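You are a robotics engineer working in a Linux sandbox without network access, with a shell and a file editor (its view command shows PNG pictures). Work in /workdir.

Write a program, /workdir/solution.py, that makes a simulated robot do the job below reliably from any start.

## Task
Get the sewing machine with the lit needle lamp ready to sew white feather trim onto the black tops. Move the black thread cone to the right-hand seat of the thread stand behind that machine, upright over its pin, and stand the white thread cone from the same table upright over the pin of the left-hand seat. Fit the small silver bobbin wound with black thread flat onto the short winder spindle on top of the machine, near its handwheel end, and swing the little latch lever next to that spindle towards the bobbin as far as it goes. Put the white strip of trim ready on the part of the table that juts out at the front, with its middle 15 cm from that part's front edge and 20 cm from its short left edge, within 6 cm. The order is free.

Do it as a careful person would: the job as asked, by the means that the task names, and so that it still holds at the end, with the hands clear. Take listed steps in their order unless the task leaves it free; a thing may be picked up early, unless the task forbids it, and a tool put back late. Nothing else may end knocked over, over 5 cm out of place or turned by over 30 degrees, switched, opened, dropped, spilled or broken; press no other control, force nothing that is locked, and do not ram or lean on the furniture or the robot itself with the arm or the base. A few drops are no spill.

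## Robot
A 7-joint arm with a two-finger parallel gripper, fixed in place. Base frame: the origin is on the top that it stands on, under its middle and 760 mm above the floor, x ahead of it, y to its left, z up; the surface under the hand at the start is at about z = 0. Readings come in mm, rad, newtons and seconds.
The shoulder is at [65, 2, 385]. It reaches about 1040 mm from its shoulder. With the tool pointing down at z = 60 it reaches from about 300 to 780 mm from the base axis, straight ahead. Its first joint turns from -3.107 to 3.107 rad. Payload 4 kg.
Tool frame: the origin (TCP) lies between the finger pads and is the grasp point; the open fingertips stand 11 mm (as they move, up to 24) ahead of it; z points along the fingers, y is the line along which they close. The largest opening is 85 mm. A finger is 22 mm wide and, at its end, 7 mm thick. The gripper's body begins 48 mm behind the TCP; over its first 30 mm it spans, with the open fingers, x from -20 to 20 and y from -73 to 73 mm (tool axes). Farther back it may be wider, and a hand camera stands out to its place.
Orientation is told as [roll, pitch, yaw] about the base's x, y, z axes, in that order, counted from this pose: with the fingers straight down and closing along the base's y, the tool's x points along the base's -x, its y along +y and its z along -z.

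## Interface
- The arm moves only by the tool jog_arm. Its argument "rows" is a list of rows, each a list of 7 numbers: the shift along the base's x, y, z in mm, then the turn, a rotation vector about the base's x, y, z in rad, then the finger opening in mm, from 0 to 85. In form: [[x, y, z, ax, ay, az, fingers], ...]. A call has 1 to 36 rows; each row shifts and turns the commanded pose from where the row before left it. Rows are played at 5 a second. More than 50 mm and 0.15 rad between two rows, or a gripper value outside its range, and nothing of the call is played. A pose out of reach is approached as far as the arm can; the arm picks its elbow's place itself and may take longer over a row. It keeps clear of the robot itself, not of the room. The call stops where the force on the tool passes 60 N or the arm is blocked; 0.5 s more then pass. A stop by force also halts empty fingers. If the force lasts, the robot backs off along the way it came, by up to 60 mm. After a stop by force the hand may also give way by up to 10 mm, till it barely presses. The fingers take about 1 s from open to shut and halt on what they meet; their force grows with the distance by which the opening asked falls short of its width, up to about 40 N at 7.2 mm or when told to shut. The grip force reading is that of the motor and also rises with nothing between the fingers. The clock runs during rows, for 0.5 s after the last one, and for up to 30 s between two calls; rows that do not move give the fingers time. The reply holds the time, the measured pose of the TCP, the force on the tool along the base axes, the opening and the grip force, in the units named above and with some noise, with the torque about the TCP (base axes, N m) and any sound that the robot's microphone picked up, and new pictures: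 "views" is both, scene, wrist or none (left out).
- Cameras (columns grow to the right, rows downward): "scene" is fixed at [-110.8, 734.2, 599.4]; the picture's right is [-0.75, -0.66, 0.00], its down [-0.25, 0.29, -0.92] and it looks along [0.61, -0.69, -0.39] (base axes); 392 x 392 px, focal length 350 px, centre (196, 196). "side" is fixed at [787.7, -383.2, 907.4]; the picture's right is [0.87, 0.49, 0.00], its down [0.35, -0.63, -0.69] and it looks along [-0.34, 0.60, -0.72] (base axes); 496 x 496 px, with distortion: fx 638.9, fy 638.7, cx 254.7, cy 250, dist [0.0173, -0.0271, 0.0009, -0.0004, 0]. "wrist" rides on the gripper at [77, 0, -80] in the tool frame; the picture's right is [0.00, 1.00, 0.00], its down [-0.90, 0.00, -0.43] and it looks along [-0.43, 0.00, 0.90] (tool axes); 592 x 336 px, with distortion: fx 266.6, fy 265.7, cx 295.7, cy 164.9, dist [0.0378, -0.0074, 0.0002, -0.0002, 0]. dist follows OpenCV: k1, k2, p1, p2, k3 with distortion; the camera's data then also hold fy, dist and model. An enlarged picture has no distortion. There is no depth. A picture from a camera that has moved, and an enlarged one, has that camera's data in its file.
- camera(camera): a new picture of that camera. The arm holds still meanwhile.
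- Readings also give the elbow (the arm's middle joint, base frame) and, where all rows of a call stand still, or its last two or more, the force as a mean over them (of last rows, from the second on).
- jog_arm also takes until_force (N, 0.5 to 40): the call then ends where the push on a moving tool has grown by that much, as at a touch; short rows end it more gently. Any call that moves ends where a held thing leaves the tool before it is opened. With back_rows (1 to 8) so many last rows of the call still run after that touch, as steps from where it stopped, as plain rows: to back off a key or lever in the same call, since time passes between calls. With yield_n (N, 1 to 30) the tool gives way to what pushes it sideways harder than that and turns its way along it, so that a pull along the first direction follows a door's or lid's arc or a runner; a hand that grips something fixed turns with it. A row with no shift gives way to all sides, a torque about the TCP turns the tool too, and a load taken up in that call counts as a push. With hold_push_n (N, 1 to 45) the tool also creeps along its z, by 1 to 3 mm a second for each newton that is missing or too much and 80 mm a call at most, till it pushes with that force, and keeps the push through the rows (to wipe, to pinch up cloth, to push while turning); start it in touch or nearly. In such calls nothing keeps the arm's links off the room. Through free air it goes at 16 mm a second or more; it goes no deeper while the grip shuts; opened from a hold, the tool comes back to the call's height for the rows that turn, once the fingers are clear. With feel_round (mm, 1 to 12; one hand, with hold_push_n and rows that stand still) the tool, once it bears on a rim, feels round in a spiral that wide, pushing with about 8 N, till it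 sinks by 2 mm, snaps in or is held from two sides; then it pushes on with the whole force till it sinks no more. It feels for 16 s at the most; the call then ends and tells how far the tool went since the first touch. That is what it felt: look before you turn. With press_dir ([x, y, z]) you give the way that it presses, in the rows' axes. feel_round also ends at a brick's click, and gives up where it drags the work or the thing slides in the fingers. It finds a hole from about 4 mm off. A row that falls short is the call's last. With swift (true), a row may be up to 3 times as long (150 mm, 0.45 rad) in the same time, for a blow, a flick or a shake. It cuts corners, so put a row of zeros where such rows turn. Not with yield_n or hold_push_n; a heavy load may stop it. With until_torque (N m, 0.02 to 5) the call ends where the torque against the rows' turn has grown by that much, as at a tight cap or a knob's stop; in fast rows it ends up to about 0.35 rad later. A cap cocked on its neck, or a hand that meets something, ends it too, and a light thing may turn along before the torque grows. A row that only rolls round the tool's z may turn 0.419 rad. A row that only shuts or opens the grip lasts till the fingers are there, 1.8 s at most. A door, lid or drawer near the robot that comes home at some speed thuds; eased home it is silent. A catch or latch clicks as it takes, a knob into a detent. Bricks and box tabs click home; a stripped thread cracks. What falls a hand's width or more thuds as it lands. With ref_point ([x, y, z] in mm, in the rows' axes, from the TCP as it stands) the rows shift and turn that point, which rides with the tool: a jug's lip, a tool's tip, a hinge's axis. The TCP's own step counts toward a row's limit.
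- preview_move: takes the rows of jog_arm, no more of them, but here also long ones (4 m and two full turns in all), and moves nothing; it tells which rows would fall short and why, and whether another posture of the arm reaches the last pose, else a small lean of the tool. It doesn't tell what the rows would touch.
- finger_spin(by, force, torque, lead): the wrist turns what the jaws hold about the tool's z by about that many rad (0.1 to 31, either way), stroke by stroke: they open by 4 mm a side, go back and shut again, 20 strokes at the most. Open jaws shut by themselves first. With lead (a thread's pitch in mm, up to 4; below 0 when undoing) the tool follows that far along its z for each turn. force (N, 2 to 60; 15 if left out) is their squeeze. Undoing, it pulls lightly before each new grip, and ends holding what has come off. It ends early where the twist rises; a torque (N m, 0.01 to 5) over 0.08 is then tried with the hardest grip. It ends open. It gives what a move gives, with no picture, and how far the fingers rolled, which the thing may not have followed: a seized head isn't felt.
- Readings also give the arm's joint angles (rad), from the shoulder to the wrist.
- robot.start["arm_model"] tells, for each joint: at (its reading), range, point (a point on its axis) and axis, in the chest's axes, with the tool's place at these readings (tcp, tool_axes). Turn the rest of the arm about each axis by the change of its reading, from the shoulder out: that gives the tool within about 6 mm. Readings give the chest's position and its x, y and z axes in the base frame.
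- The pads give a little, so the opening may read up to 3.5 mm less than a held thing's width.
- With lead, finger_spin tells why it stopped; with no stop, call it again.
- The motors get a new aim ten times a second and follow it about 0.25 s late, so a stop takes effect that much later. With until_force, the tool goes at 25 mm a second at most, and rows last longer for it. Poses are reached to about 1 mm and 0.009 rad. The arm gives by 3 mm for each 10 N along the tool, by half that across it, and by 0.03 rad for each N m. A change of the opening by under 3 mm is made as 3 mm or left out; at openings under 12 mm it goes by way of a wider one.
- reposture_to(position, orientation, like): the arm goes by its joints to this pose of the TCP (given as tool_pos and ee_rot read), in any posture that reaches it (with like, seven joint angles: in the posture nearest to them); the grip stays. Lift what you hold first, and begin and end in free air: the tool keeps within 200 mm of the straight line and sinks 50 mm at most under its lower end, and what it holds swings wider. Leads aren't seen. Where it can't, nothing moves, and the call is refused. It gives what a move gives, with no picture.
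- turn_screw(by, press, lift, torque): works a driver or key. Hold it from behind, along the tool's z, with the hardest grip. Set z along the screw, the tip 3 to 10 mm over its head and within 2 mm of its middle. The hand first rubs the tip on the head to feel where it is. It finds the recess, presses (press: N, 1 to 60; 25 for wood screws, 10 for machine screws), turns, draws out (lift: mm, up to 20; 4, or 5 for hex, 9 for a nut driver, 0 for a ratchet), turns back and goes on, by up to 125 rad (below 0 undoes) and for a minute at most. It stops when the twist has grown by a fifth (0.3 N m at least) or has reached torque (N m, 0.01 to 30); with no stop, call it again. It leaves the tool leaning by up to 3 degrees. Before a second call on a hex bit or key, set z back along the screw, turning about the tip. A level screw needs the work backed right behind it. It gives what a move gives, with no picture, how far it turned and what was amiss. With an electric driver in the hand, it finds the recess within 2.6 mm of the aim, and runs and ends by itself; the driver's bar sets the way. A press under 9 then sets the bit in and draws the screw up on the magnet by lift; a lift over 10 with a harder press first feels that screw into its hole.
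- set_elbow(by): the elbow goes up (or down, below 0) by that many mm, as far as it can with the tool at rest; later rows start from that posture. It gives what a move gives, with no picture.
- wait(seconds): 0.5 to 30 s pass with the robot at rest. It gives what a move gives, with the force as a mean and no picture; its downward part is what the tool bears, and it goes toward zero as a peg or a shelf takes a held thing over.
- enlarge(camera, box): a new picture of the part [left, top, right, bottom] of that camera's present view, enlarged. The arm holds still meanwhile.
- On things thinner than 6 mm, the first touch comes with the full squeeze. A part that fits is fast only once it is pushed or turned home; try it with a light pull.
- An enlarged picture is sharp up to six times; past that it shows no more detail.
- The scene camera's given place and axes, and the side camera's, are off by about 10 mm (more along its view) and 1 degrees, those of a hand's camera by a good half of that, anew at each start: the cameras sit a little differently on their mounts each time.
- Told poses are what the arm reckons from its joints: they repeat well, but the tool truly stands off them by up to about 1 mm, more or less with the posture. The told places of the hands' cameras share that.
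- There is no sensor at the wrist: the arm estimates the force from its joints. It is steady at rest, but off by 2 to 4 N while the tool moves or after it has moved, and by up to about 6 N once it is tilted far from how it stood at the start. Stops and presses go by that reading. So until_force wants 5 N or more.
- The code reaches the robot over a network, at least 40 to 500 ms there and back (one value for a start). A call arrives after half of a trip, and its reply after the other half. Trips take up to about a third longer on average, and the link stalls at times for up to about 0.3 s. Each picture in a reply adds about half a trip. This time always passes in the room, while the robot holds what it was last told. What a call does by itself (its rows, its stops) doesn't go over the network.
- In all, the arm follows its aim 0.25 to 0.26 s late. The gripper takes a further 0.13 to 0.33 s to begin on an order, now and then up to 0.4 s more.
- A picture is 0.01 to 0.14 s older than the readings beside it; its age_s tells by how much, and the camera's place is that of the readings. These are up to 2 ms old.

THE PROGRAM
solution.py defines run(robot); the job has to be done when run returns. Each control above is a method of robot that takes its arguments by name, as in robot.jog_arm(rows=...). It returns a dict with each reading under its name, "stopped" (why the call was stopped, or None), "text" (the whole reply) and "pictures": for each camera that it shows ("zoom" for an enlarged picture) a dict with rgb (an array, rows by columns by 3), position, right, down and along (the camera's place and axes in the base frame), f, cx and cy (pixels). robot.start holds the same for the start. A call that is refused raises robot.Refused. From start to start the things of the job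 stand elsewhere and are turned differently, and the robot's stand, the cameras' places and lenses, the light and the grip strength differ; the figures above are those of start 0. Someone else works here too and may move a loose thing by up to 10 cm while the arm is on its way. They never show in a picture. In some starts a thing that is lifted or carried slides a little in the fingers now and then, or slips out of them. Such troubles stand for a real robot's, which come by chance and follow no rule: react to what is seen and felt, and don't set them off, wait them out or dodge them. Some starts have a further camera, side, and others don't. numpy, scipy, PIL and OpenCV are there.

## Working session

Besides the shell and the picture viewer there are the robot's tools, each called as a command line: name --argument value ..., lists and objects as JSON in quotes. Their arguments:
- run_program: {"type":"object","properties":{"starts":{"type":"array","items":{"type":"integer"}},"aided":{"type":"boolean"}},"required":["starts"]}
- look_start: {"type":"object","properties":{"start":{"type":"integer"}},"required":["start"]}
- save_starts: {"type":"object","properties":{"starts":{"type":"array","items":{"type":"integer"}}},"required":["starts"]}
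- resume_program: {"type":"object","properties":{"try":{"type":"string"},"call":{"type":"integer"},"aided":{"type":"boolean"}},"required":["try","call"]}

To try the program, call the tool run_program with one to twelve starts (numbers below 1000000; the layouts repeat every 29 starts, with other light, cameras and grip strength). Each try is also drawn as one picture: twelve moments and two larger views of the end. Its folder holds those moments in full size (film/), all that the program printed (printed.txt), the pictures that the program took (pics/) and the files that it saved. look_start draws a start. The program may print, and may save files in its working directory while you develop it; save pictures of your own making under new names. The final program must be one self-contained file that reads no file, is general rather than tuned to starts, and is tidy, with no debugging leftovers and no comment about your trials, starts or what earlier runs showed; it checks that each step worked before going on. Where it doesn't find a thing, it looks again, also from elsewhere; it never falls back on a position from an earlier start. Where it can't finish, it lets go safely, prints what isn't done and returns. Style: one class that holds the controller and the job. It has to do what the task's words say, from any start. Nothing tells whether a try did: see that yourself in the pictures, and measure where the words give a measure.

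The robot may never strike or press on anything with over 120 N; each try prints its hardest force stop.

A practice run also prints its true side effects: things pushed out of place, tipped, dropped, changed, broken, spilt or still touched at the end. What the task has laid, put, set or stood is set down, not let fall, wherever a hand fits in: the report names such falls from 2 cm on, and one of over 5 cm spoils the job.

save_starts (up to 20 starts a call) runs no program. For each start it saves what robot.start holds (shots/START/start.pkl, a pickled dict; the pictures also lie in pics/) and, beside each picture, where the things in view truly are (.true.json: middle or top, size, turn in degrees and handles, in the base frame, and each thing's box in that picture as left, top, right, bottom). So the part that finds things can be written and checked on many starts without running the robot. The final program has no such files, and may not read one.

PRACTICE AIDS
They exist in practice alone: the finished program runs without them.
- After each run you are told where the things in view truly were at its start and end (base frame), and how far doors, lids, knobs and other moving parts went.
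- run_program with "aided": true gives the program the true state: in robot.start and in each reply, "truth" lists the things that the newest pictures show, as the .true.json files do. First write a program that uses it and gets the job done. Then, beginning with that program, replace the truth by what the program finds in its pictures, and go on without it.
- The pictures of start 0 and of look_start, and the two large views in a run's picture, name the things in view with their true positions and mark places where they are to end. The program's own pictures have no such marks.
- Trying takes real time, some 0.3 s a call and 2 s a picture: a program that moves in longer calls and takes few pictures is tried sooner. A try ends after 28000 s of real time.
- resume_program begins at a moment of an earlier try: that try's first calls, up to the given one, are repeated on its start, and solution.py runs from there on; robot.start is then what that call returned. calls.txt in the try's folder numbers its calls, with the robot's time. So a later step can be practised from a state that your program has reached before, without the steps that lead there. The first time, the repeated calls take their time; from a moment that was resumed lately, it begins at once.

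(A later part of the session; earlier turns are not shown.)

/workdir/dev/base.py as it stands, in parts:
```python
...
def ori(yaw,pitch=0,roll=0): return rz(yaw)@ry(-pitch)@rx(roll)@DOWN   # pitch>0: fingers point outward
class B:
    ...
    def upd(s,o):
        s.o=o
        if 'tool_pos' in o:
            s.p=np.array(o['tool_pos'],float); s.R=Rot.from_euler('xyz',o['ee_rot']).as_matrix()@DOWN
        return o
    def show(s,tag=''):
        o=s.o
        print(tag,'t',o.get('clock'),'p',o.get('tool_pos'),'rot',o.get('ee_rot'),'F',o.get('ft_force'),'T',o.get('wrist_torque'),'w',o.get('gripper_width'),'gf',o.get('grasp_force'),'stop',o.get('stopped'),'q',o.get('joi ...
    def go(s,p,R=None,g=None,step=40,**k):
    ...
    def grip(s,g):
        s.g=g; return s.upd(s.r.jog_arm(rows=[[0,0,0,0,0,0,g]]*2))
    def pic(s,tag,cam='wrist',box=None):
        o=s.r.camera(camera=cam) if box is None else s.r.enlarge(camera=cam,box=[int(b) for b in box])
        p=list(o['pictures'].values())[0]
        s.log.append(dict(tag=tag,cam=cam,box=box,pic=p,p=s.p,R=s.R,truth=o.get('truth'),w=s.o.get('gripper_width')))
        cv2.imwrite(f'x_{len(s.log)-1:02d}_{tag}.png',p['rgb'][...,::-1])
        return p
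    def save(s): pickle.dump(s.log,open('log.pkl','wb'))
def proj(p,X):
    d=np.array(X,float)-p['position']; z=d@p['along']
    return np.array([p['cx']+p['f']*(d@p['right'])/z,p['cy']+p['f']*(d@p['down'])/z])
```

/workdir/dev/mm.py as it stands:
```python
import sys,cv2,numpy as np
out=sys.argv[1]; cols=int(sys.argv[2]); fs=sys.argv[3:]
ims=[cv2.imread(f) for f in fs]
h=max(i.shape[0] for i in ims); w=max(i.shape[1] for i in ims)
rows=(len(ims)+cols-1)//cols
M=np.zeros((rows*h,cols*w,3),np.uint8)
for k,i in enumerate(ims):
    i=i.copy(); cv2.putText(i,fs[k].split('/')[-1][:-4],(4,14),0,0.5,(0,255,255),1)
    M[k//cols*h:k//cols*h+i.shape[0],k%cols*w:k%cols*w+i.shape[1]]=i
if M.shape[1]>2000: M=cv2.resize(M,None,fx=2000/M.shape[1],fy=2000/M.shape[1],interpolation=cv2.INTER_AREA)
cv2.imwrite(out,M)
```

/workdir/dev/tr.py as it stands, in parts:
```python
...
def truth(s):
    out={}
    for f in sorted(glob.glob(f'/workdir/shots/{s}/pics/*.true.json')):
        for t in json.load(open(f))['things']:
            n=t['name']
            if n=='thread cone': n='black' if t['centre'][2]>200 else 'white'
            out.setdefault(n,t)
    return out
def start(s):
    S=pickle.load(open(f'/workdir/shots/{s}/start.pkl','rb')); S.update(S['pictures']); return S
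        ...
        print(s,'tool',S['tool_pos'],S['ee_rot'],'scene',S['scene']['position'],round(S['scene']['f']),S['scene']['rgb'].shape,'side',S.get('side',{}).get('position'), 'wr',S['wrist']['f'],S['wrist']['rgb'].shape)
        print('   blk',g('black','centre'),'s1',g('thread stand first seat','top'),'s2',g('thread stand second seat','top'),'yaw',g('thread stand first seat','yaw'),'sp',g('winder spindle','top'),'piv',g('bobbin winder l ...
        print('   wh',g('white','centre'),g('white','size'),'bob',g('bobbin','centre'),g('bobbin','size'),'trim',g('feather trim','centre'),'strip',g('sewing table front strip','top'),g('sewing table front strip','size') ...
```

View /workdir/dev/a.png

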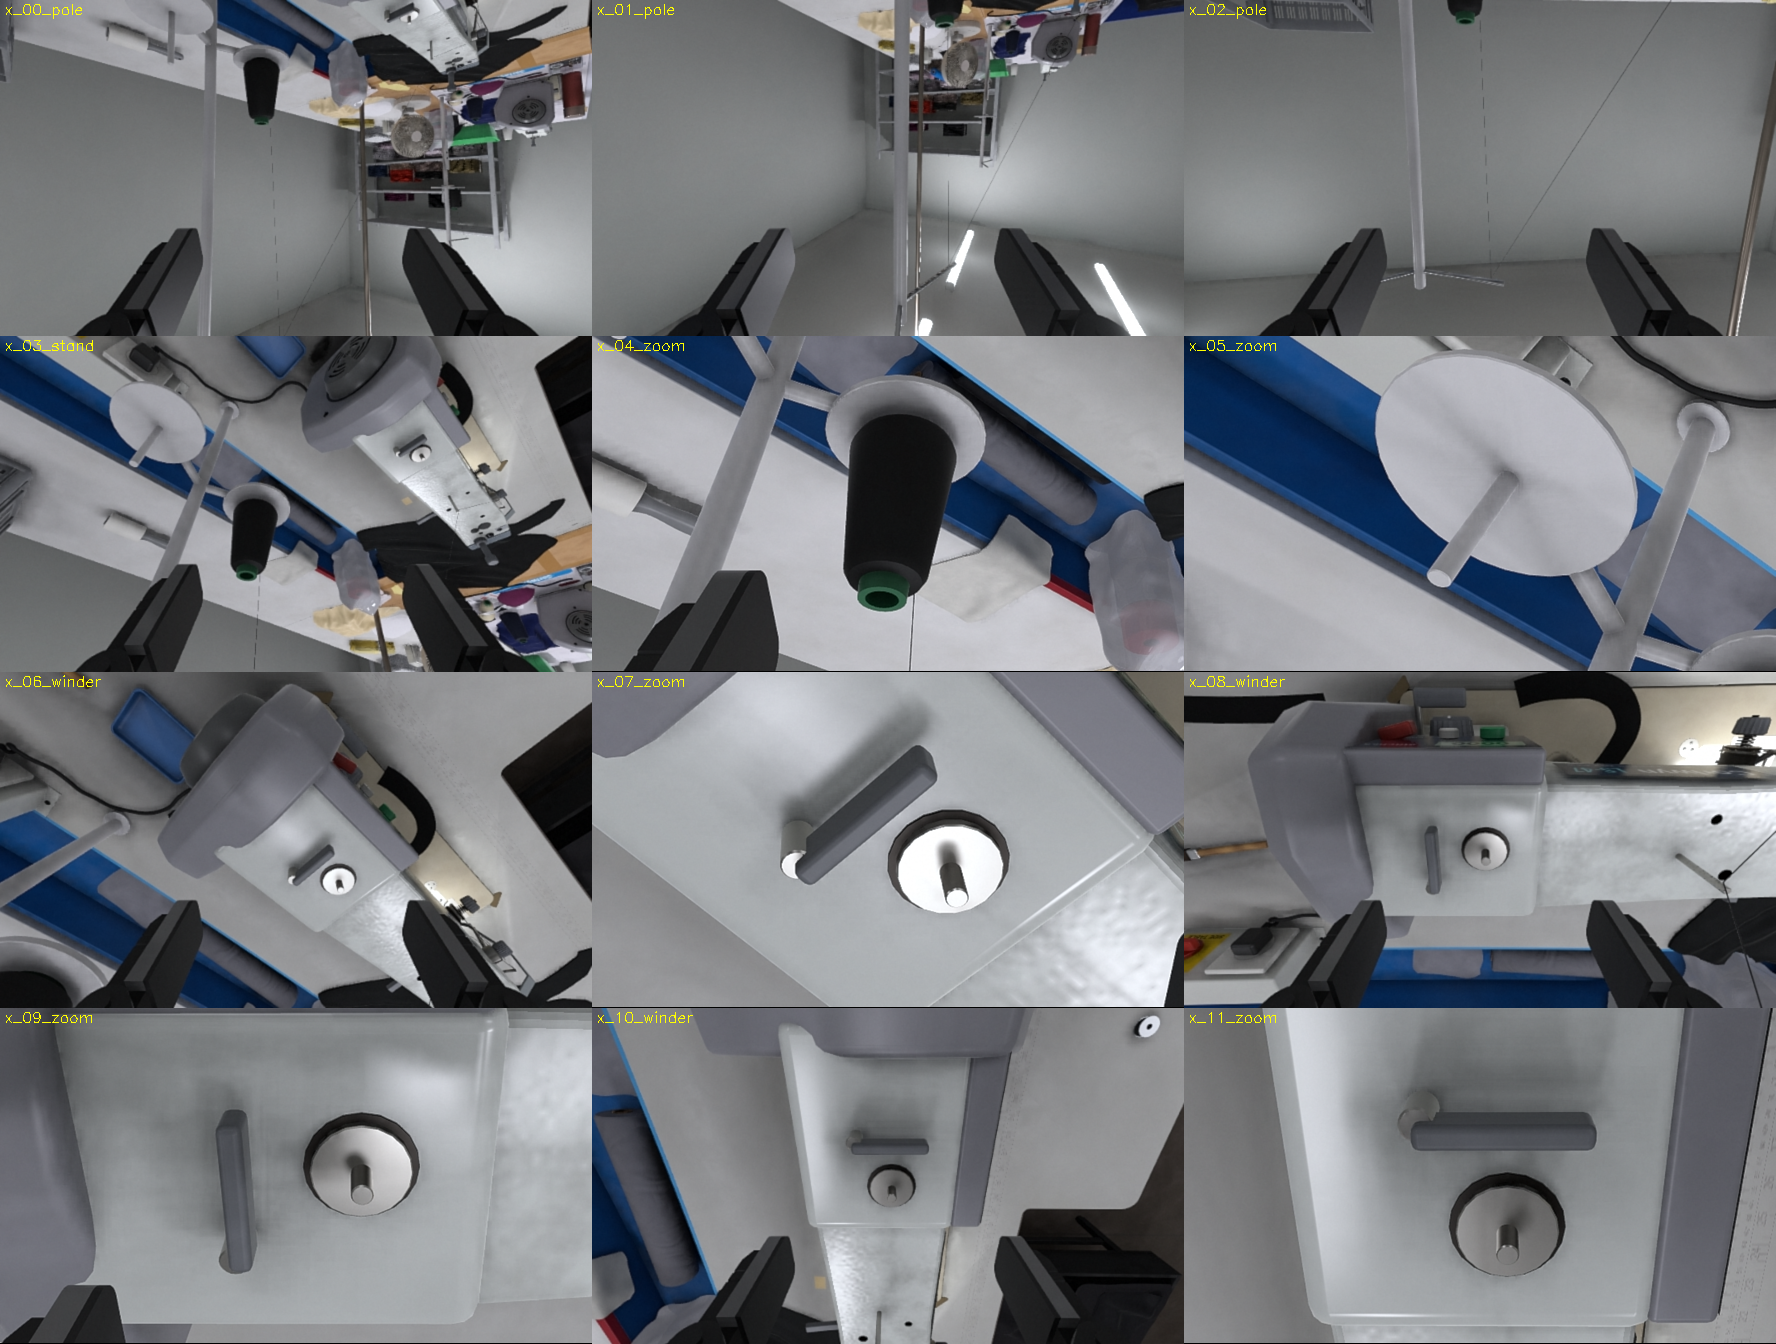

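View /workdir/dev/b.png

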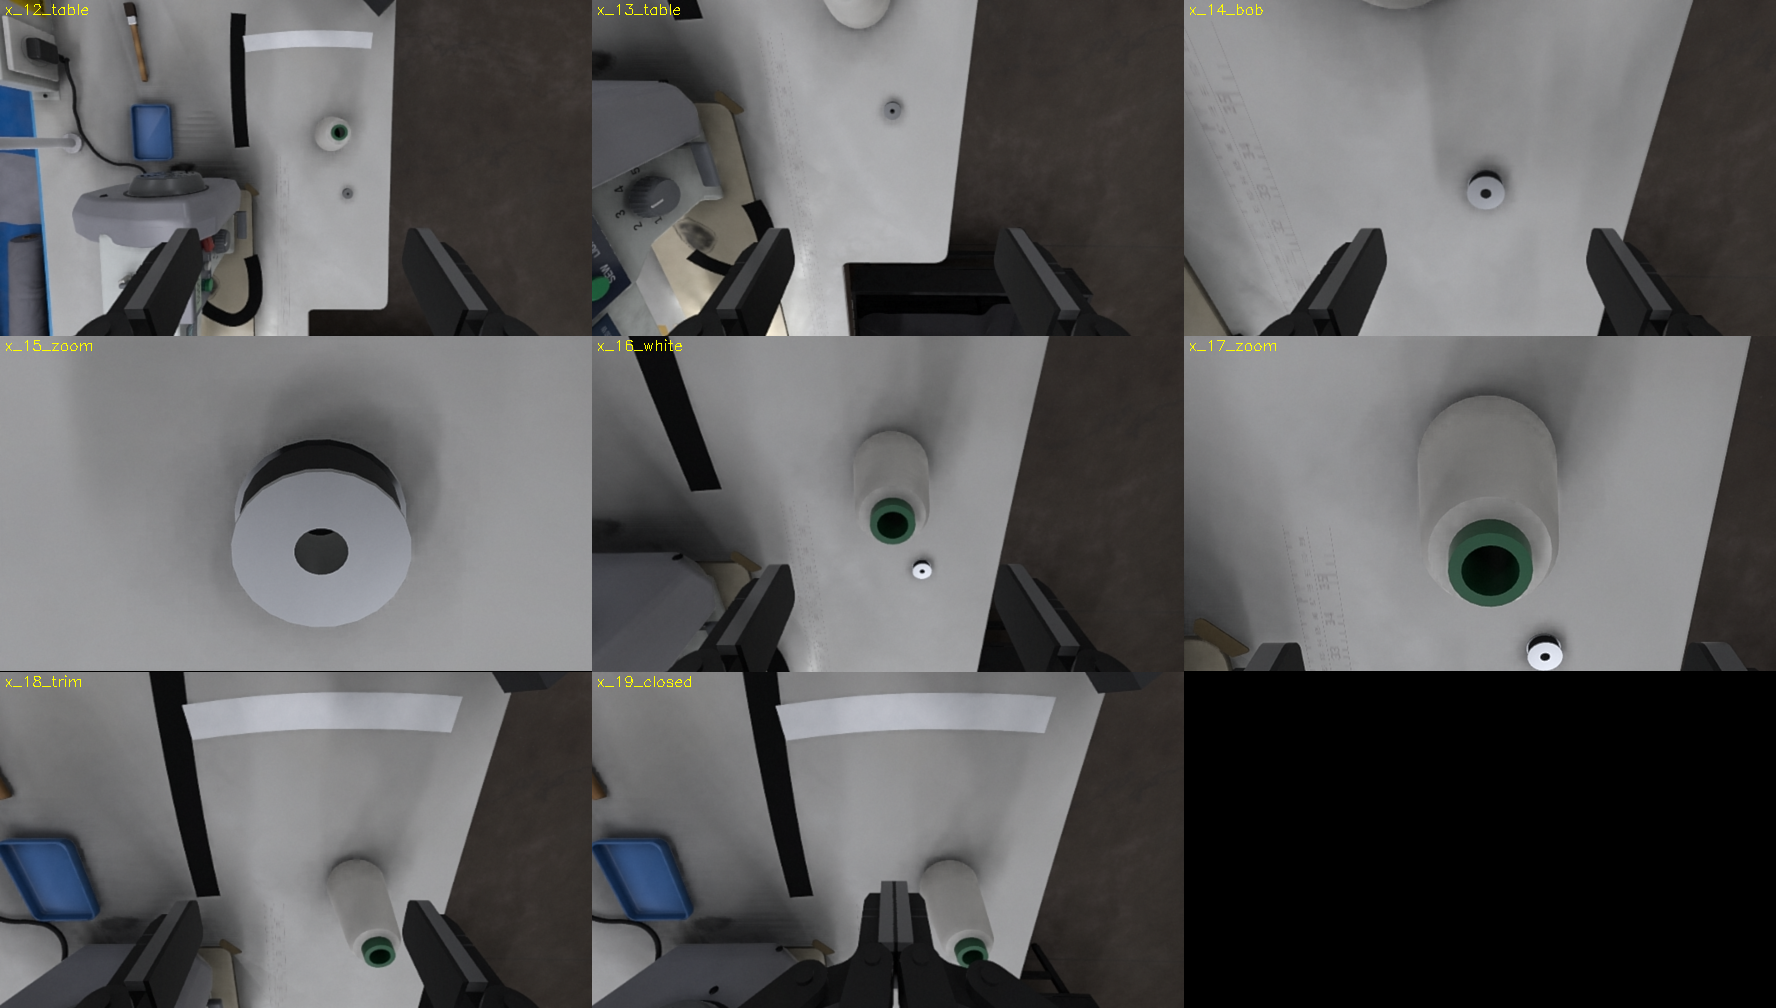

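```bash
cd /workdir/dev; cat > g1.py <<'E'
import pickle,numpy as np,cv2
from tr import *
np.set_printoptions(precision=1,suppress=True)
L=pickle.load(open('../runs/004_start0/log.pkl','rb'))
def ray(p,u):
    K=np.array([[p['f'],0,p['cx']],[0,p.get('fy',p['f']),p['cy']],[0,0,1]])
    n=cv2.undistortPoints(np.array([[u]],float),K,np.array(p.get('dist',np.zeros(5)),float))[0,0]
    d=n[0]*p['right']+n[1]*p['down']+p['along']; return p['position'],d/np.linalg.norm(d)
def onz(p,u,z):
    o,d=ray(p,u); return o+d*(z-o[2])/d[2]
def tri(rs):
    A=sum(np.eye(3)-np.outer(d,d) for o,d in rs); b=sum((np.eye(3)-np.outer(d,d))@o for o,d in rs); return np.linalg.solve(A,b)
P=lambda i:L[i]['pic']
if __name__=='__main__':
    print('pole base',onz(P(3),(229,73),0),onz(P(6),(118,152),0),onz(P(12),(75,143),0))
    print('bar joint',tri([ray(P(2),(236,273)),ray(P(1),(309,303))]))
    print('bar end',tri([ray(P(2),(320,284)),ray(P(1),(362,264))]))
    print('seat2',onz(P(5),(320,135),260), 'pin top',tri([ray(P(5),(255,243)),ray(P(0),(173,58))]))
    s=start(8)['scene']; s9=start(9)['scene']
    print('bar end 8/9',tri([ray(s,(268,45)),ray(P(2),(320,284))]))
    print('spindle',[onz(P(i),u,226) for i,u in((7,(358,196)),(9,(361,160)),(11,(323,221)))])
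    print('spindle top',tri([ray(P(i),u) for i,u in((7,(364,226)),(9,(361,186)),(11,(323,245)))]))
    for z in (230,236,240):
      print('latch',z,[(onz(P(i),u,z),onz(P(i),v,z)) for i,u,v in((7,(335,100),(212,206)),(9,(233,119),(241,263)),(11,(412,130),(227,129)))])
E
python3 g1.py
```

```text
pole base [692.3 -48.1   0. ] [694.8 -50.3  -0. ] [686.2 -40.5   0. ]
bar joint [687.4 -43.1 781.1]
bar end [751.   90.5 779.2]
seat2 [585.1 -67.4 260. ] pin top [592.  -66.9 325.3]
bar end 8/9 [712.6 112.6 747.1]
spindle [array([651.7, 276.1, 226. ]), array([651.3, 271.8, 226. ]), array([647.4, 276.3, 226. ])]
spindle top [646.9 274.1 244.5]
latch 230 [(array([622.3, 268.2, 230. ]), array([651.7, 239.9, 230. ])), (array([619.5, 259.1, 230. ]), array([649.4, 227.6, 230. ])), (array([613.9, 272.2, 230. ]), array([644.6, 241.1, 230. ]))]
latch 236 [(array([619. , 267.3, 236. ]), array([647.4, 239.9, 236. ])), (array([618.4, 261.9, 236. ]), array([647. , 231.8, 236. ])), (array([613. , 269.9, 236. ]), array([642.4, 240.2, 236. ]))]
latch 240 [(array([616.8, 266.7, 240. ]), array([644.6, 239.9, 240. ])), (array([617.6, 263.8, 240. ]), array([645.4, 234.5, 240. ])), (array([612.4, 268.4, 240. ]), array([641. , 239.5, 240. ]))]
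```

```bash
cd /workdir; cat > dev/e2.py <<'E'
def T(b,name,f=lambda t:True):
    for t in b.o.get('truth') or []:
        if t['name']==name and f(t): return t
def allpics(b,tag):
    for c in ('wrist','scene','side'):
        b.pic(tag+'_'+c,c)
    print(tag,[(t['name'],t.get('centre'),t.get('tilt')) for t in b.log[-1]['truth'] if t['name'] in('thread cone','bobbin')])
def run(robot):
    b=B(robot); b.show('start')
    s1=np.array(T(b,'thread stand first seat')['top']); s2=np.array(T(b,'thread stand second seat')['top'])
    wh=np.array(T(b,'thread cone',lambda t:t['centre'][2]<200)['centre']); wh[2]=0
    b.upd(robot.reposture_to(position=[420,200,500],orientation=[0,0,-0.785],like=[0.45,0.1,0,1.4,0,1.6,1.9])); b.show('rep'); print(b.o['text'])
    b.pic('over')
    R=ori(-45,30); h=np.array([.7071,-.7071,0]); Z=np.array([0,0,1.])
    def place(s,tag):
        b.go(s+Z*(80+72)-h*100,R); b.show(); b.pic(tag+'_pre')
        b.go(s+Z*(80+72),R); b.show(); b.go(s+Z*(80+72),R); b.show(); allpics(b,tag+'_over')
        b.go(s+Z*(80+10),R,step=10,until_force=8); b.show('down')
        b.go(s+Z*(80-6),R,step=2,until_force=6); b.show('touch'); print(b.o['text'])
        b.upd(robot.wait(seconds=0.5)); b.show()
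        b.grip(75); b.show()
        b.go(s+Z*(80+70),R); allpics(b,tag+'_placed')
        b.go(s+Z*(80+70)-h*100,R)
    def pick(s,tag):
        b.go(s+Z*(80+70),R,g=80); b.show(); b.pic(tag+'_above')
        b.go(s+Z*80,R,step=15); b.show(); b.pic(tag+'_at')
        b.grip(0); b.show('grip'); b.upd(robot.wait(seconds=0.5)); b.show()
        b.go(s+Z*(80+72),R,step=15); b.show('lift');  b.upd(robot.wait(seconds=0.5)); b.show(); allpics(b,tag+'_lift')
    b.go(s1+Z*150-h*100,R); b.show(); b.pic('pre')
    pick(s1,'blk')
    b.go(s1+Z*152-h*100,R); b.show()
    place(s2,'blk')
    b.go([wh[0],wh[1],420],R); b.show()
    pick(wh,'wh')
    b.go([wh[0],wh[1],412],R); b.show()
    place(s1,'wh')
    b.save()
E
cat dev/base.py dev/e2.py > solution.py
```

```text
(no output)
```

run_program --starts '[3]' --aided true

```text
start 3: the program ran to its end; ended at 74 s after 61 calls; force stops 0; side effects: none; picture: runs/005_start3/film.png
truly, at the start (base frame, mm): thread cone middle [760.0, 67.0, 318.0], turned -135.0 degrees; thread stand second seat top [619.0, -32.0, 260.0], turned -135.0 degrees; thread cone middle [329.0, 369.0, 58.0], turned -154.0 degrees; thread stand first seat top [760.0, 67.0, 260.0], turned -135.0 degrees; bobbin middle [531.0, 361.0, 5.0], turned -138.0 degrees; winder spindle top [682.0, 308.0, 226.0], turned -135.0 degrees; bobbin winder latch middle [664.0, 283.0, 233.0], turned to 0.0 degrees (shut 0.0, open 26.0); feather trim middle [247.0, 177.0, 1.0], its own corners [[149.0, 257.0, 1.0], [332.0, 82.0, 2.0], [350.0, 106.0, 1.0], [172.0, 276.0, 1.0]], 100% lying open; sewing table front strip top [170.0, 156.0, 0.0], turned -135.0 degrees
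truly, at the end (base frame, mm): thread cone middle [619.0, -32.0, 318.0], turned -135.0 degrees; thread stand second seat top [619.0, -32.0, 260.0], turned -135.0 degrees; thread cone middle [760.0, 66.0, 318.0], turned -154.0 degrees; thread stand first seat top [760.0, 67.0, 260.0], turned -135.0 degrees; bobbin middle [531.0, 361.0, 5.0], turned -138.0 degrees; winder spindle top [682.0, 308.0, 226.0], turned -135.0 degrees; bobbin winder latch middle [664.0, 283.0, 233.0], turned to 0.0 degrees (shut 0.0, open 26.0); feather trim middle [247.0, 177.0, 1.0], its own corners [[149.0, 257.0, 1.0], [332.0, 82.0, 2.0], [350.0, 106.0, 1.0], [172.0, 276.0, 1.0]], 100% lying open; sewing table front strip top [170.0, 156.0, 0.0], turned -135.0 degrees; winder spindle middle [682.0, 308.0, 225.0], turned to 0.0 degrees (shut 0.0, open 360.0); handwheel middle [582.0, 207.0, 150.0], turned to 0.0 degrees (shut 0.0, open 360.0); power switch middle [596.0, 312.0, 176.0], turned to 14.0 degrees (shut -14.0, open 14.0); needle lamp button middle [621.0, 335.0, 176.0], slid to -0.0 (shut 0.0, open 3.0); sew button middle [641.0, 356.0, 176.0], slid to -0.0 (shut 0.0, open 3.0); stitch length dial middle [617.0, 331.0, 98.0], turned to 0.0 degrees (shut -90.0, open 90.0); reverse lever middle [588.0, 332.0, 56.0], turned to -0.0 degrees (shut 0.0, open 24.0)
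truly, parts that move: bobbin winder latch turns from 0 (shut) to 26 (open) degrees: 0 at the start, 0 to 0 on the way, 0 at the end; power switch turns from -14 (shut) to 14 (open) degrees: 14 at the start, 14 to 14 on the way, 14 at the end; handwheel turns from 0 (shut) to 360 (open) degrees: 0 at the start, 0 to 0 on the way, 0 at the end; winder spindle turns from 0 (shut) to 360 (open) degrees: 0 at the start, 0 to 0 on the way, 0 at the end; needle lamp button slides from 0 (shut) to 3 (open) mm: -0 at the start, -0 to -0 on the way, -0 at the end; sew button slides from 0 (shut) to 3 (open) mm: -0 at the start, -0 to -0 on the way, -0 at the end; stitch length dial turns from -90 (shut) to 90 (open) degrees: 0 at the start, 0 to 0 on the way, 0 at the end; reverse lever turns from 0 (shut) to 24 (open) degrees: -0 at the start, -0 to -0 on the way, -0 at the end
1, 0.25, -0.22] w 56.0 gf 37.0 stop None q [1.168, 0.497, -0.131, 1.316, 0.515, 1.604, 1.014] el [142.9, 182.1, 754.8]
 t 60.0 p [690.1, 137.5, 410.6] rot [-0.002, -0.525, -0.784] F [0.6, 0.4, -0.5] T [-0.15, 0.09, -0.28] w 56.0 gf 37.3 stop None q [0.435, 0.677, -0.016, 1.002, 0.52, 1.309, 1.815] el [301.0, 105.9, 712.9]
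 t 61.4 p [759.9, 67.2, 412.2] rot [0.0, -0.522, -0.782] F [1.5, -0.2, -1.2] T [-0.08, 0.19, -0.22] w 56.0 gf 36.9 stop None q [0.278, 0.801, -0.028, 0.763, 0.489, 1.34, 2.009] el [352.0, 77.9, 678.0]
 t 62.2 p [760.0, 66.8, 412.1] rot [0.0, -0.524, -0.792] F [2.3, -0.5, -1.7] T [-0.03, 0.24, -0.2] w 56.0 gf 36.9 stop None q [0.281, 0.805, -0.024, 0.756, 0.489, 1.347, 2.002] el [353.1, 79.0, 677.1]
wh_over [('thread cone', [619.0, -32.0, 318.0], 0), ('thread cone', [760.0, 67.0, 391.0], 0), ('bobbin', [531.0, 361.0, 5.0], 0)]
down t 65.7 p [759.5, 66.8, 350.2] rot [0.0, -0.524, -0.782] F [0.7, -0.9, 0.6] T [0.21, 0.13, -0.01] w 56.0 gf 37.2 stop None q [0.293, 0.813, 0.014, 0.934, 0.485, 1.169, 1.932] el [354.0, 83.0, 673.9]
touch t 68.3 p [760.2, 66.7, 339.7] rot [0.002, -0.524, -0.782] F [0.2, 1.3, 1.8] T [-0.09, 0.04, 0.0] w 56.0 gf 37.4 stop stopped in row 9: the force on the tool changed by as much as was asked; the commanded pose now lies on the row's line, as far along as the tool got q [0.293, 0.82, 0.014, 0.956, 0.49, 1.143, 1.918] el [356.1, 84.0, 672.0]
clock: 68.3
tool_pos: [760.2, 66.7, 339.7]
ee_rot: [0.002, -0.524, -0.782]
ft_force: [0.2, 1.3, 1.8]
wrist_torque: [-0.09, 0.04, 0.0]
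gripper_width: 56.0
grasp_force: 37.4
joint angles: [0.293, 0.82, 0.014, 0.956, 0.49, 1.143, 1.918]
elbow: [356.1, 84.0, 672.0]
joints allow a turn about the tool's z of: [5.585, -1.222]
chest position: [-0.1, -0.2, 384.6]
chest axes: [[1.0, 0.0, 0.0], [0.0, 1.0, 0.0], [0.0, 0.0, 1.0]]
stopped in row 9: the force on the tool changed by as much as was asked; the commanded pose now lies on the row's line, as far along as the tool got
 t 69.5 p [760.2, 66.7, 339.7] rot [0.002, -0.524, -0.782] F [0.2, 1.3, 1.7] T [-0.09, 0.04, 0.0] w 56.0 gf 37.0 stop None q [0.293, 0.82, 0.014, 0.956, 0.49, 1.143, 1.918] el [356.1, 84.0, 672.0]
 t 71.1 p [760.2, 66.7, 339.6] rot [0.002, -0.524, -0.782] F [0.5, 1.3, 1.2] T [-0.12, 0.02, 0.0] w 75.3 gf 0.0 stop None q [0.293, 0.82, 0.014, 0.956, 0.49, 1.143, 1.918] el [356.1, 84.0, 672.0]
wh_placed [('thread cone', [619.0, -32.0, 318.0], 0), ('thread cone', [760.0, 66.0, 318.0], 0), ('bobbin', [531.0, 361.0, 5.0], 0)]
```

```bash
cd /workdir; R=runs/005_start3; cut -c1-210 $R/printed.txt | grep -E "^(\w* t |\w+_(over|lift|placed))" ; ls $R/x_*; python3 dev/mm.py dev/a.png 3 $R/x_00* $R/x_01* $R/x_02* $R/x_03* $R/x_04* $R/x_07* $R/x_08* $R/x_11* $R/x_14* $R/x_15* $R/x_16* $R/x_20*
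```

```text
start t 0.0 p [450.7, -114.7, 490.2] rot [0.0, 0.0, 0.0] F [0.0, 0.0, 0.0] T [0.0, 0.0, 0.0] w 85.1 gf 0.2 stop None q [0.297, 0.258, 0.803, 1.354, -0.185, 1.604, -2.658] el [168.9, 26.2, 790.1]
rep t 13.7 p [420.2, 200.4, 499.6] rot [0.0, 0.0, -0.782] F [1.3, 0.9, 0.9] T [0.0, 0.13, -0.14] w 85.1 gf 0.1 stop None q [0.449, 0.237, -0.077, 1.286, 0.019, 1.618, 1.836] el [150.8, 38.1, 794.0]
 t 16.2 p [689.7, 137.7, 409.8] rot [0.002, -0.524, -0.789] F [2.8, 0.0, 0.2] T [-0.27, 0.33, -0.34] w 85.1 gf 0.0 stop None q [0.483, 0.675, 0.091, 1.009, 0.447, 1.286, 1.847] el [295.9, 116.9, 712.9]
 t 17.6 p [759.4, 66.8, 410.4] rot [0.004, -0.52, -0.789] F [0.4, -0.1, 0.2] T [-0.13, 0.16, -0.08] w 80.4 gf 0.1 stop None q [0.311, 0.798, 0.07, 0.771, 0.408, 1.321, 2.033] el [349.1, 86.8, 677.9]
 t 19.3 p [759.5, 67.0, 339.7] rot [-0.007, -0.527, -0.78] F [0.0, 0.5, 1.6] T [0.13, 0.01, -0.11] w 80.4 gf 0.1 stop None q [0.325, 0.822, 0.08, 0.953, 0.442, 1.138, 1.943] el [354.0, 93.0, 671.0]
grip t 21.3 p [759.8, 66.7, 340.4] rot [-0.005, -0.525, -0.778] F [-0.6, 0.7, 1.8] T [0.16, 0.02, -0.14] w 56.0 gf 36.7 stop None q [0.323, 0.822, 0.079, 0.951, 0.44, 1.14, 1.946] el [354.0, 93.0, 671.0]
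 t 22.4 p [759.8, 66.6, 340.4] rot [-0.005, -0.525, -0.778] F [-0.4, 0.7, 1.6] T [0.15, 0.02, -0.14] w 56.0 gf 36.5 stop None q [0.323, 0.822, 0.079, 0.951, 0.44, 1.14, 1.946] el [354.0, 93.0, 671.0]
lift t 24.0 p [759.3, 66.6, 411.7] rot [-0.004, -0.525, -0.789] F [0.5, 1.0, -2.2] T [-0.21, 0.07, -0.29] w 56.0 gf 36.3 stop None q [0.312, 0.801, 0.063, 0.763, 0.424, 1.333, 2.028] el [349.0, 88.0, 677.1]
 t 25.1 p [759.4, 66.9, 411.4] rot [-0.005, -0.527, -0.787] F [0.1, 1.2, -1.9] T [-0.22, 0.03, -0.29] w 56.0 gf 36.6 stop None q [0.314, 0.801, 0.065, 0.764, 0.424, 1.332, 2.028] el [349.0, 88.0, 677.1]
blk_lift [('thread cone', [760.0, 67.0, 389.0], 0), ('thread cone', [329.0, 369.0, 58.0], 0), ('bobbin', [531.0, 361.0, 5.0], 0)]
 t 26.9 p [689.0, 138.4, 412.3] rot [0.005, -0.522, -0.786] F [1.2, 0.5, -0.1] T [0.22, 0.15, -0.35] w 56.0 gf 37.3 stop None q [0.489, 0.67, 0.101, 1.009, 0.438, 1.286, 1.855] el [294.2, 118.0, 713.9]
 t 28.7 p [548.5, 38.6, 411.5] rot [0.007, -0.52, -0.787] F [0.3, 1.0, -0.1] T [-0.05, 0.11, -0.26] w 56.0 gf 37.3 stop None q [0.445, 0.265, 0.103, 1.665, 0.517, 1.035, 1.778] el [163.0, 43.0, 790.8]
 t 30.0 p [619.4, -32.4, 412.0] rot [-0.007, -0.523, -0.78] F [-0.3, 1.4, -0.7] T [-0.19, 0.11, -0.26] w 56.0 gf 36.9 stop None q [0.253, 0.384, 0.122, 1.496, 0.447, 0.99, 2.018] el [214.0, 33.9, 775.0]
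 t 30.8 p [618.7, -31.4, 411.8] rot [0.002, -0.529, -0.794] F [-0.1, 1.6, -1.2] T [-0.29, 0.17, -0.35] w 56.0 gf 36.7 stop None q [0.26, 0.379, 0.127, 1.504, 0.454, 0.981, 1.997] el [213.0, 35.2, 775.1]
blk_over [('thread cone', [619.0, -32.0, 390.0], 0), ('thread cone', [329.0, 369.0, 58.0], 0), ('bobbin', [531.0, 361.0, 5.0], 0)]
down t 34.4 p [618.7, -32.4, 351.0] rot [0.0, -0.529, -0.784] F [-0.3, 1.0, 0.0] T [-0.13, -0.07, -0.03] w 56.0 gf 37.2 stop None q [0.291, 0.435, 0.176, 1.63, 0.48, 0.808, 1.929] el [232.1, 46.1, 766.0]
touch t 36.8 p [619.2, -32.0, 340.6] rot [-0.005, -0.518, -0.782] F [1.8, -0.3, 1.5] T [-0.06, 0.24, -0.13] w 56.0 gf 36.6 stop stopped in row 9: the force on the tool changed by as much as was asked; the comma
 t 37.9 p [619.2, -31.9, 340.6] rot [-0.005, -0.518, -0.782] F [1.7, -0.3, 1.5] T [-0.07, 0.24, -0.14] w 56.0 gf 37.0 stop None q [0.284, 0.452, 0.171, 1.634, 0.478, 0.798, 1.925] el [239.0, 46.9, 763.1]
 t 39.5 p [619.2, -31.9, 340.6] rot [-0.005, -0.518, -0.782] F [1.9, -0.3, 1.3] T [-0.03, 0.25, -0.13] w 75.3 gf 0.2 stop None q [0.284, 0.452, 0.171, 1.634, 0.478, 0.798, 1.925] el [239.0, 46.9, 763.1]
blk_placed [('thread cone', [619.0, -32.0, 318.0], 0), ('thread cone', [329.0, 369.0, 58.0], 0), ('bobbin', [531.0, 361.0, 5.0], 0)]
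 t 44.9 p [328.3, 368.5, 418.5] rot [-0.007, -0.525, -0.782] F [0.6, 1.3, -0.8] T [-0.35, 0.15, -0.18] w 75.3 gf 0.0 stop None q [1.176, 0.497, -0.117, 1.297, 0.508, 1.625, 1.026] el [142.1, 183.0, 754.9]
 t 46.9 p [330.0, 369.0, 150.4] rot [-0.004, -0.523, -0.787] F [1.8, 1.2, -0.4] T [-0.37, 0.22, -0.26] w 80.4 gf 0.0 stop None q [1.206, 0.84, -0.061, 1.641, 0.607, 1.014, 0.682] el [177.0, 290.9, 665.9]
 t 48.8 p [329.0, 369.0, 79.2] rot [0.005, -0.525, -0.791] F [1.4, 0.3, 0.6] T [-0.02, 0.12, -0.27] w 80.4 gf 0.0 stop None q [1.23, 0.977, -0.028, 1.648, 0.654, 0.885, 0.586] el [182.1, 327.1, 620.1]
grip t 50.7 p [329.1, 369.0, 79.5] rot [0.007, -0.525, -0.79] F [1.3, 0.3, 0.7] T [-0.02, 0.14, -0.27] w 56.0 gf 37.0 stop None q [1.23, 0.976, -0.03, 1.648, 0.654, 0.885, 0.588] el [182.0, 327.2, 621.2]
 t 51.8 p [329.1, 369.0, 79.5] rot [0.007, -0.525, -0.79] F [1.3, 0.3, 1.0] T [-0.02, 0.15, -0.27] w 56.0 gf 36.5 stop None q [1.23, 0.976, -0.03, 1.648, 0.654, 0.885, 0.588] el [182.0, 327.2, 621.2]
lift t 53.5 p [329.3, 368.8, 152.3] rot [0.0, -0.518, -0.785] F [0.9, 0.2, -1.2] T [-0.18, 0.19, -0.32] w 56.0 gf 36.8 stop None q [1.21, 0.833, -0.054, 1.646, 0.6, 1.009, 0.689] el [175.0, 289.1, 668.0]
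 t 54.6 p [329.1, 369.0, 152.0] rot [0.0, -0.52, -0.785] F [1.5, 0.2, -0.7] T [-0.13, 0.26, -0.38] w 56.0 gf 36.9 stop None q [1.213, 0.833, -0.052, 1.646, 0.6, 1.007, 0.688] el [174.0, 289.1, 667.9]
wh_lift [('thread cone', [619.0, -32.0, 318.0], 0), ('thread cone', [329.0, 369.0, 130.0], 0), ('bobbin', [531.0, 361.0, 5.0], 0)]
 t 57.1 p [328.5, 368.4, 412.8] rot [-0.002, -0.523, -0.782] F [0.3, 1.4, -2.0] T [-0.21, 0.25, -0.22] w 56.0 gf 37.0 stop None q [1.168, 0.497, -0.131, 1.316, 0.515, 1.604, 1.014] el [142.9, 182.1, 754.8]
 t 60.0 p [690.1, 137.5, 410.6] rot [-0.002, -0.525, -0.784] F [0.6, 0.4, -0.5] T [-0.15, 0.09, -0.28] w 56.0 gf 37.3 stop None q [0.435, 0.677, -0.016, 1.002, 0.52, 1.309, 1.815] el [301.0, 105.9, 712.9]
 t 61.4 p [759.9, 67.2, 412.2] rot [0.0, -0.522, -0.782] F [1.5, -0.2, -1.2] T [-0.08, 0.19, -0.22] w 56.0 gf 36.9 stop None q [0.278, 0.801, -0.028, 0.763, 0.489, 1.34, 2.009] el [352.0, 77.9, 678.0]
 t 62.2 p [760.0, 66.8, 412.1] rot [0.0, -0.524, -0.792] F [2.3, -0.5, -1.7] T [-0.03, 0.24, -0.2] w 56.0 gf 36.9 stop None q [0.281, 0.805, -0.024, 0.756, 0.489, 1.347, 2.002] el [353.1, 79.0, 677.1]
wh_over [('thread cone', [619.0, -32.0, 318.0], 0), ('thread cone', [760.0, 67.0, 391.0], 0), ('bobbin', [531.0, 361.0, 5.0], 0)]
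down t 65.7 p [759.5, 66.8, 350.2] rot [0.0, -0.524, -0.782] F [0.7, -0.9, 0.6] T [0.21, 0.13, -0.01] w 56.0 gf 37.2 stop None q [0.293, 0.813, 0.014, 0.934, 0.485, 1.169, 1.932] el [354.0, 83.0, 673.9]
touch t 68.3 p [760.2, 66.7, 339.7] rot [0.002, -0.524, -0.782] F [0.2, 1.3, 1.8] T [-0.09, 0.04, 0.0] w 56.0 gf 37.4 stop stopped in row 9: the force on the tool changed by as much as was asked; the commanded 
 t 69.5 p [760.2, 66.7, 339.7] rot [0.002, -0.524, -0.782] F [0.2, 1.3, 1.7] T [-0.09, 0.04, 0.0] w 56.0 gf 37.0 stop None q [0.293, 0.82, 0.014, 0.956, 0.49, 1.143, 1.918] el [356.1, 84.0, 672.0]
 t 71.1 p [760.2, 66.7, 339.6] rot [0.002, -0.524, -0.782] F [0.5, 1.3, 1.2] T [-0.12, 0.02, 0.0] w 75.3 gf 0.0 stop None q [0.293, 0.82, 0.014, 0.956, 0.49, 1.143, 1.918] el [356.1, 84.0, 672.0]
wh_placed [('thread cone', [619.0, -32.0, 318.0], 0), ('thread cone', [760.0, 66.0, 318.0], 0), ('bobbin', [531.0, 361.0, 5.0], 0)]
runs/005_start3/x_00_over.png
runs/005_start3/x_01_pre.png
runs/005_start3/x_02_blk_above.png
runs/005_start3/x_03_blk_at.png
runs/005_start3/x_04_blk_lift_wrist.png
runs/005_start3/x_05_blk_lift_scene.png
runs/005_start3/x_06_blk_lift_side.png
runs/005_start3/x_07_blk_pre.png
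runs/005_start3/x_08_blk_over_wrist.png
runs/005_start3/x_09_blk_over_scene.png
runs/005_start3/x_10_blk_over_side.png
runs/005_start3/x_11_blk_placed_wrist.png
runs/005_start3/x_12_blk_placed_scene.png
runs/005_start3/x_13_blk_placed_side.png
runs/005_start3/x_14_wh_above.png
runs/005_start3/x_15_wh_at.png
runs/005_start3/x_16_wh_lift_wrist.png
runs/005_start3/x_17_wh_lift_scene.png
runs/005_start3/x_18_wh_lift_side.png
runs/005_start3/x_19_wh_pre.png
runs/005_start3/x_20_wh_over_wrist.png
runs/005_start3/x_21_wh_over_scene.png
runs/005_start3/x_22_wh_over_side.png
runs/005_start3/x_23_wh_placed_wrist.png
runs/005_start3/x_24_wh_placed_scene.png
runs/005_start3/x_25_wh_placed_side.png
```

View /workdir/dev/a.png

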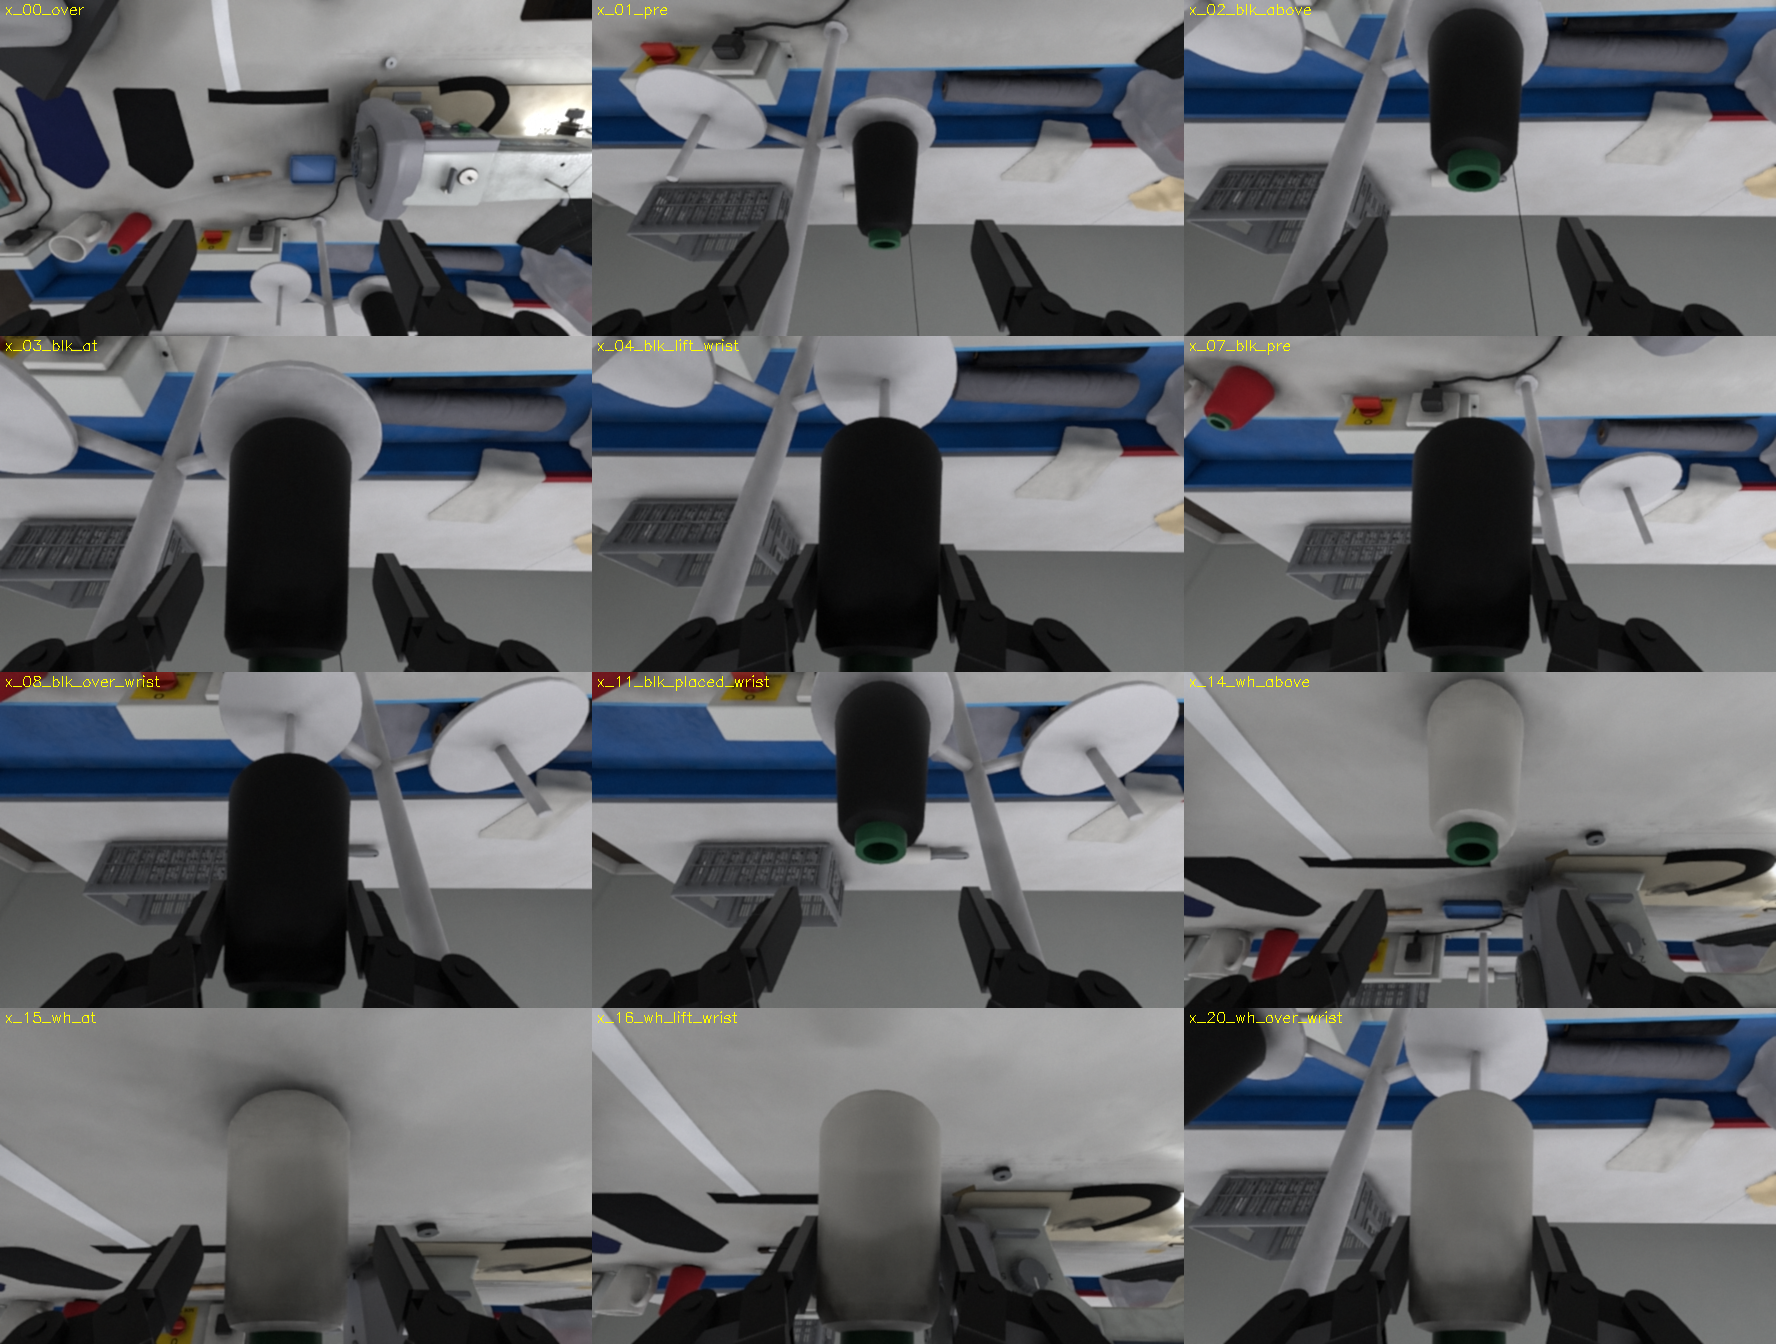

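```bash
cd /workdir; cat > dev/e3.py <<'E'
def tr(b,names):
    return [(t['name'],t.get('centre'),t.get('tilt'),t.get('now'),t.get('lies_open'),t.get('own_corners')) for t in b.log[-1]['truth'] if t['name'] in names]
def zoom(b,tag,X,h):
    p=b.pic(tag); u=proj(p,X); b.pic(tag+'z',box=[u[0]-h,u[1]-h*.566,u[0]+h,u[1]+h*.566]); print(tag,tr(b,('bobbin','bobbin winder latch')))
def run(robot):
    b=B(robot); b.show('start'); Z=np.array([0,0,1.]); U=np.array([.7071,.7071,0]); V=np.array([.7071,-.7071,0])
    bob=np.array([531,361,0.]); sp=np.array([682.3,307.6,226])
    R=ori(-45,12); tz=R[:,2]
    b.go([500,330,400],R,g=40); b.go(bob+Z*80-V*30,R); b.show(); zoom(b,'bob',bob,60)
    tip=lambda X,d: X-tz*d
    b.go(tip(bob+Z*20,21),R,g=36); b.show()
    b.go(tip(bob-Z*5,21),R,step=2,until_force=6); b.show('touch')
    b.pic('side','side'); b.pic('scene','scene')
    b.go(b.p+Z*3,R); b.show()
    b.grip(0); b.show('grip'); zoom(b,'held',bob,60)
    p0=b.p.copy(); off=bob-p0; print('off',off)
    b.go(b.p+Z*30-V*10,R); b.go(b.p+Z*270-V*30,R); b.show(); 
    R2=ori(-135,12); off2=R2@R.T@off
    b.go(sp+Z*70-off2,R2); b.show(); zoom(b,'over',sp+Z*40,100)
    b.go(sp+Z*30-off2,R2); b.go(sp+Z*30-off2,R2); b.show(); zoom(b,'over',sp+Z*20,70)
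    b.go(sp+Z*20-off2,R2); b.show(); zoom(b,'over',sp+Z*20,50)
    b.go(sp-Z*3-off2,R2,step=2,until_force=6); b.show('touch'); print('bottom at',b.p+off2); zoom(b,'touch',sp+Z*10,50)
    b.upd(robot.jog_arm(rows=[[0,0,0,0,0,0,0]]*10,hold_push_n=15,feel_round=3,press_dir=[0,0,-1])); print(b.o['text']); print('bottom at',b.p+off2); zoom(b,'felt',sp+Z*10,50)
    b.go(b.p+Z*1,R2); b.grip(35); b.go(b.p+Z*50,R2); zoom(b,'done',sp,60)
    # latch
    hd=np.array([652.5,295.5,235]); R3=ori(-135,0)
    b.go(hd-U*22+Z*60,R3,g=0); b.grip(0); b.show(); b.go(hd-U*22+Z*(24-5)+V*3,R3); b.show(); zoom(b,'latch',hd,80)
    for k in range(10):
        b.go(b.p+U*3+V*0.6,R3,step=1,until_force=12); b.show('push'); b.pic('l'); print(tr(b,('bobbin','bobbin winder latch')))
        if b.o['stopped']: break
    b.go(b.p-U*6,R3); b.go(b.p+Z*60,R3); b.grip(60); zoom(b,'done',sp,70)
    b.go([450,350,400],ori(-135,0)); b.show(); b.pic('table')
    b.save()
E
cat dev/base.py dev/e3.py > solution.py
```

```text
(no output)
```

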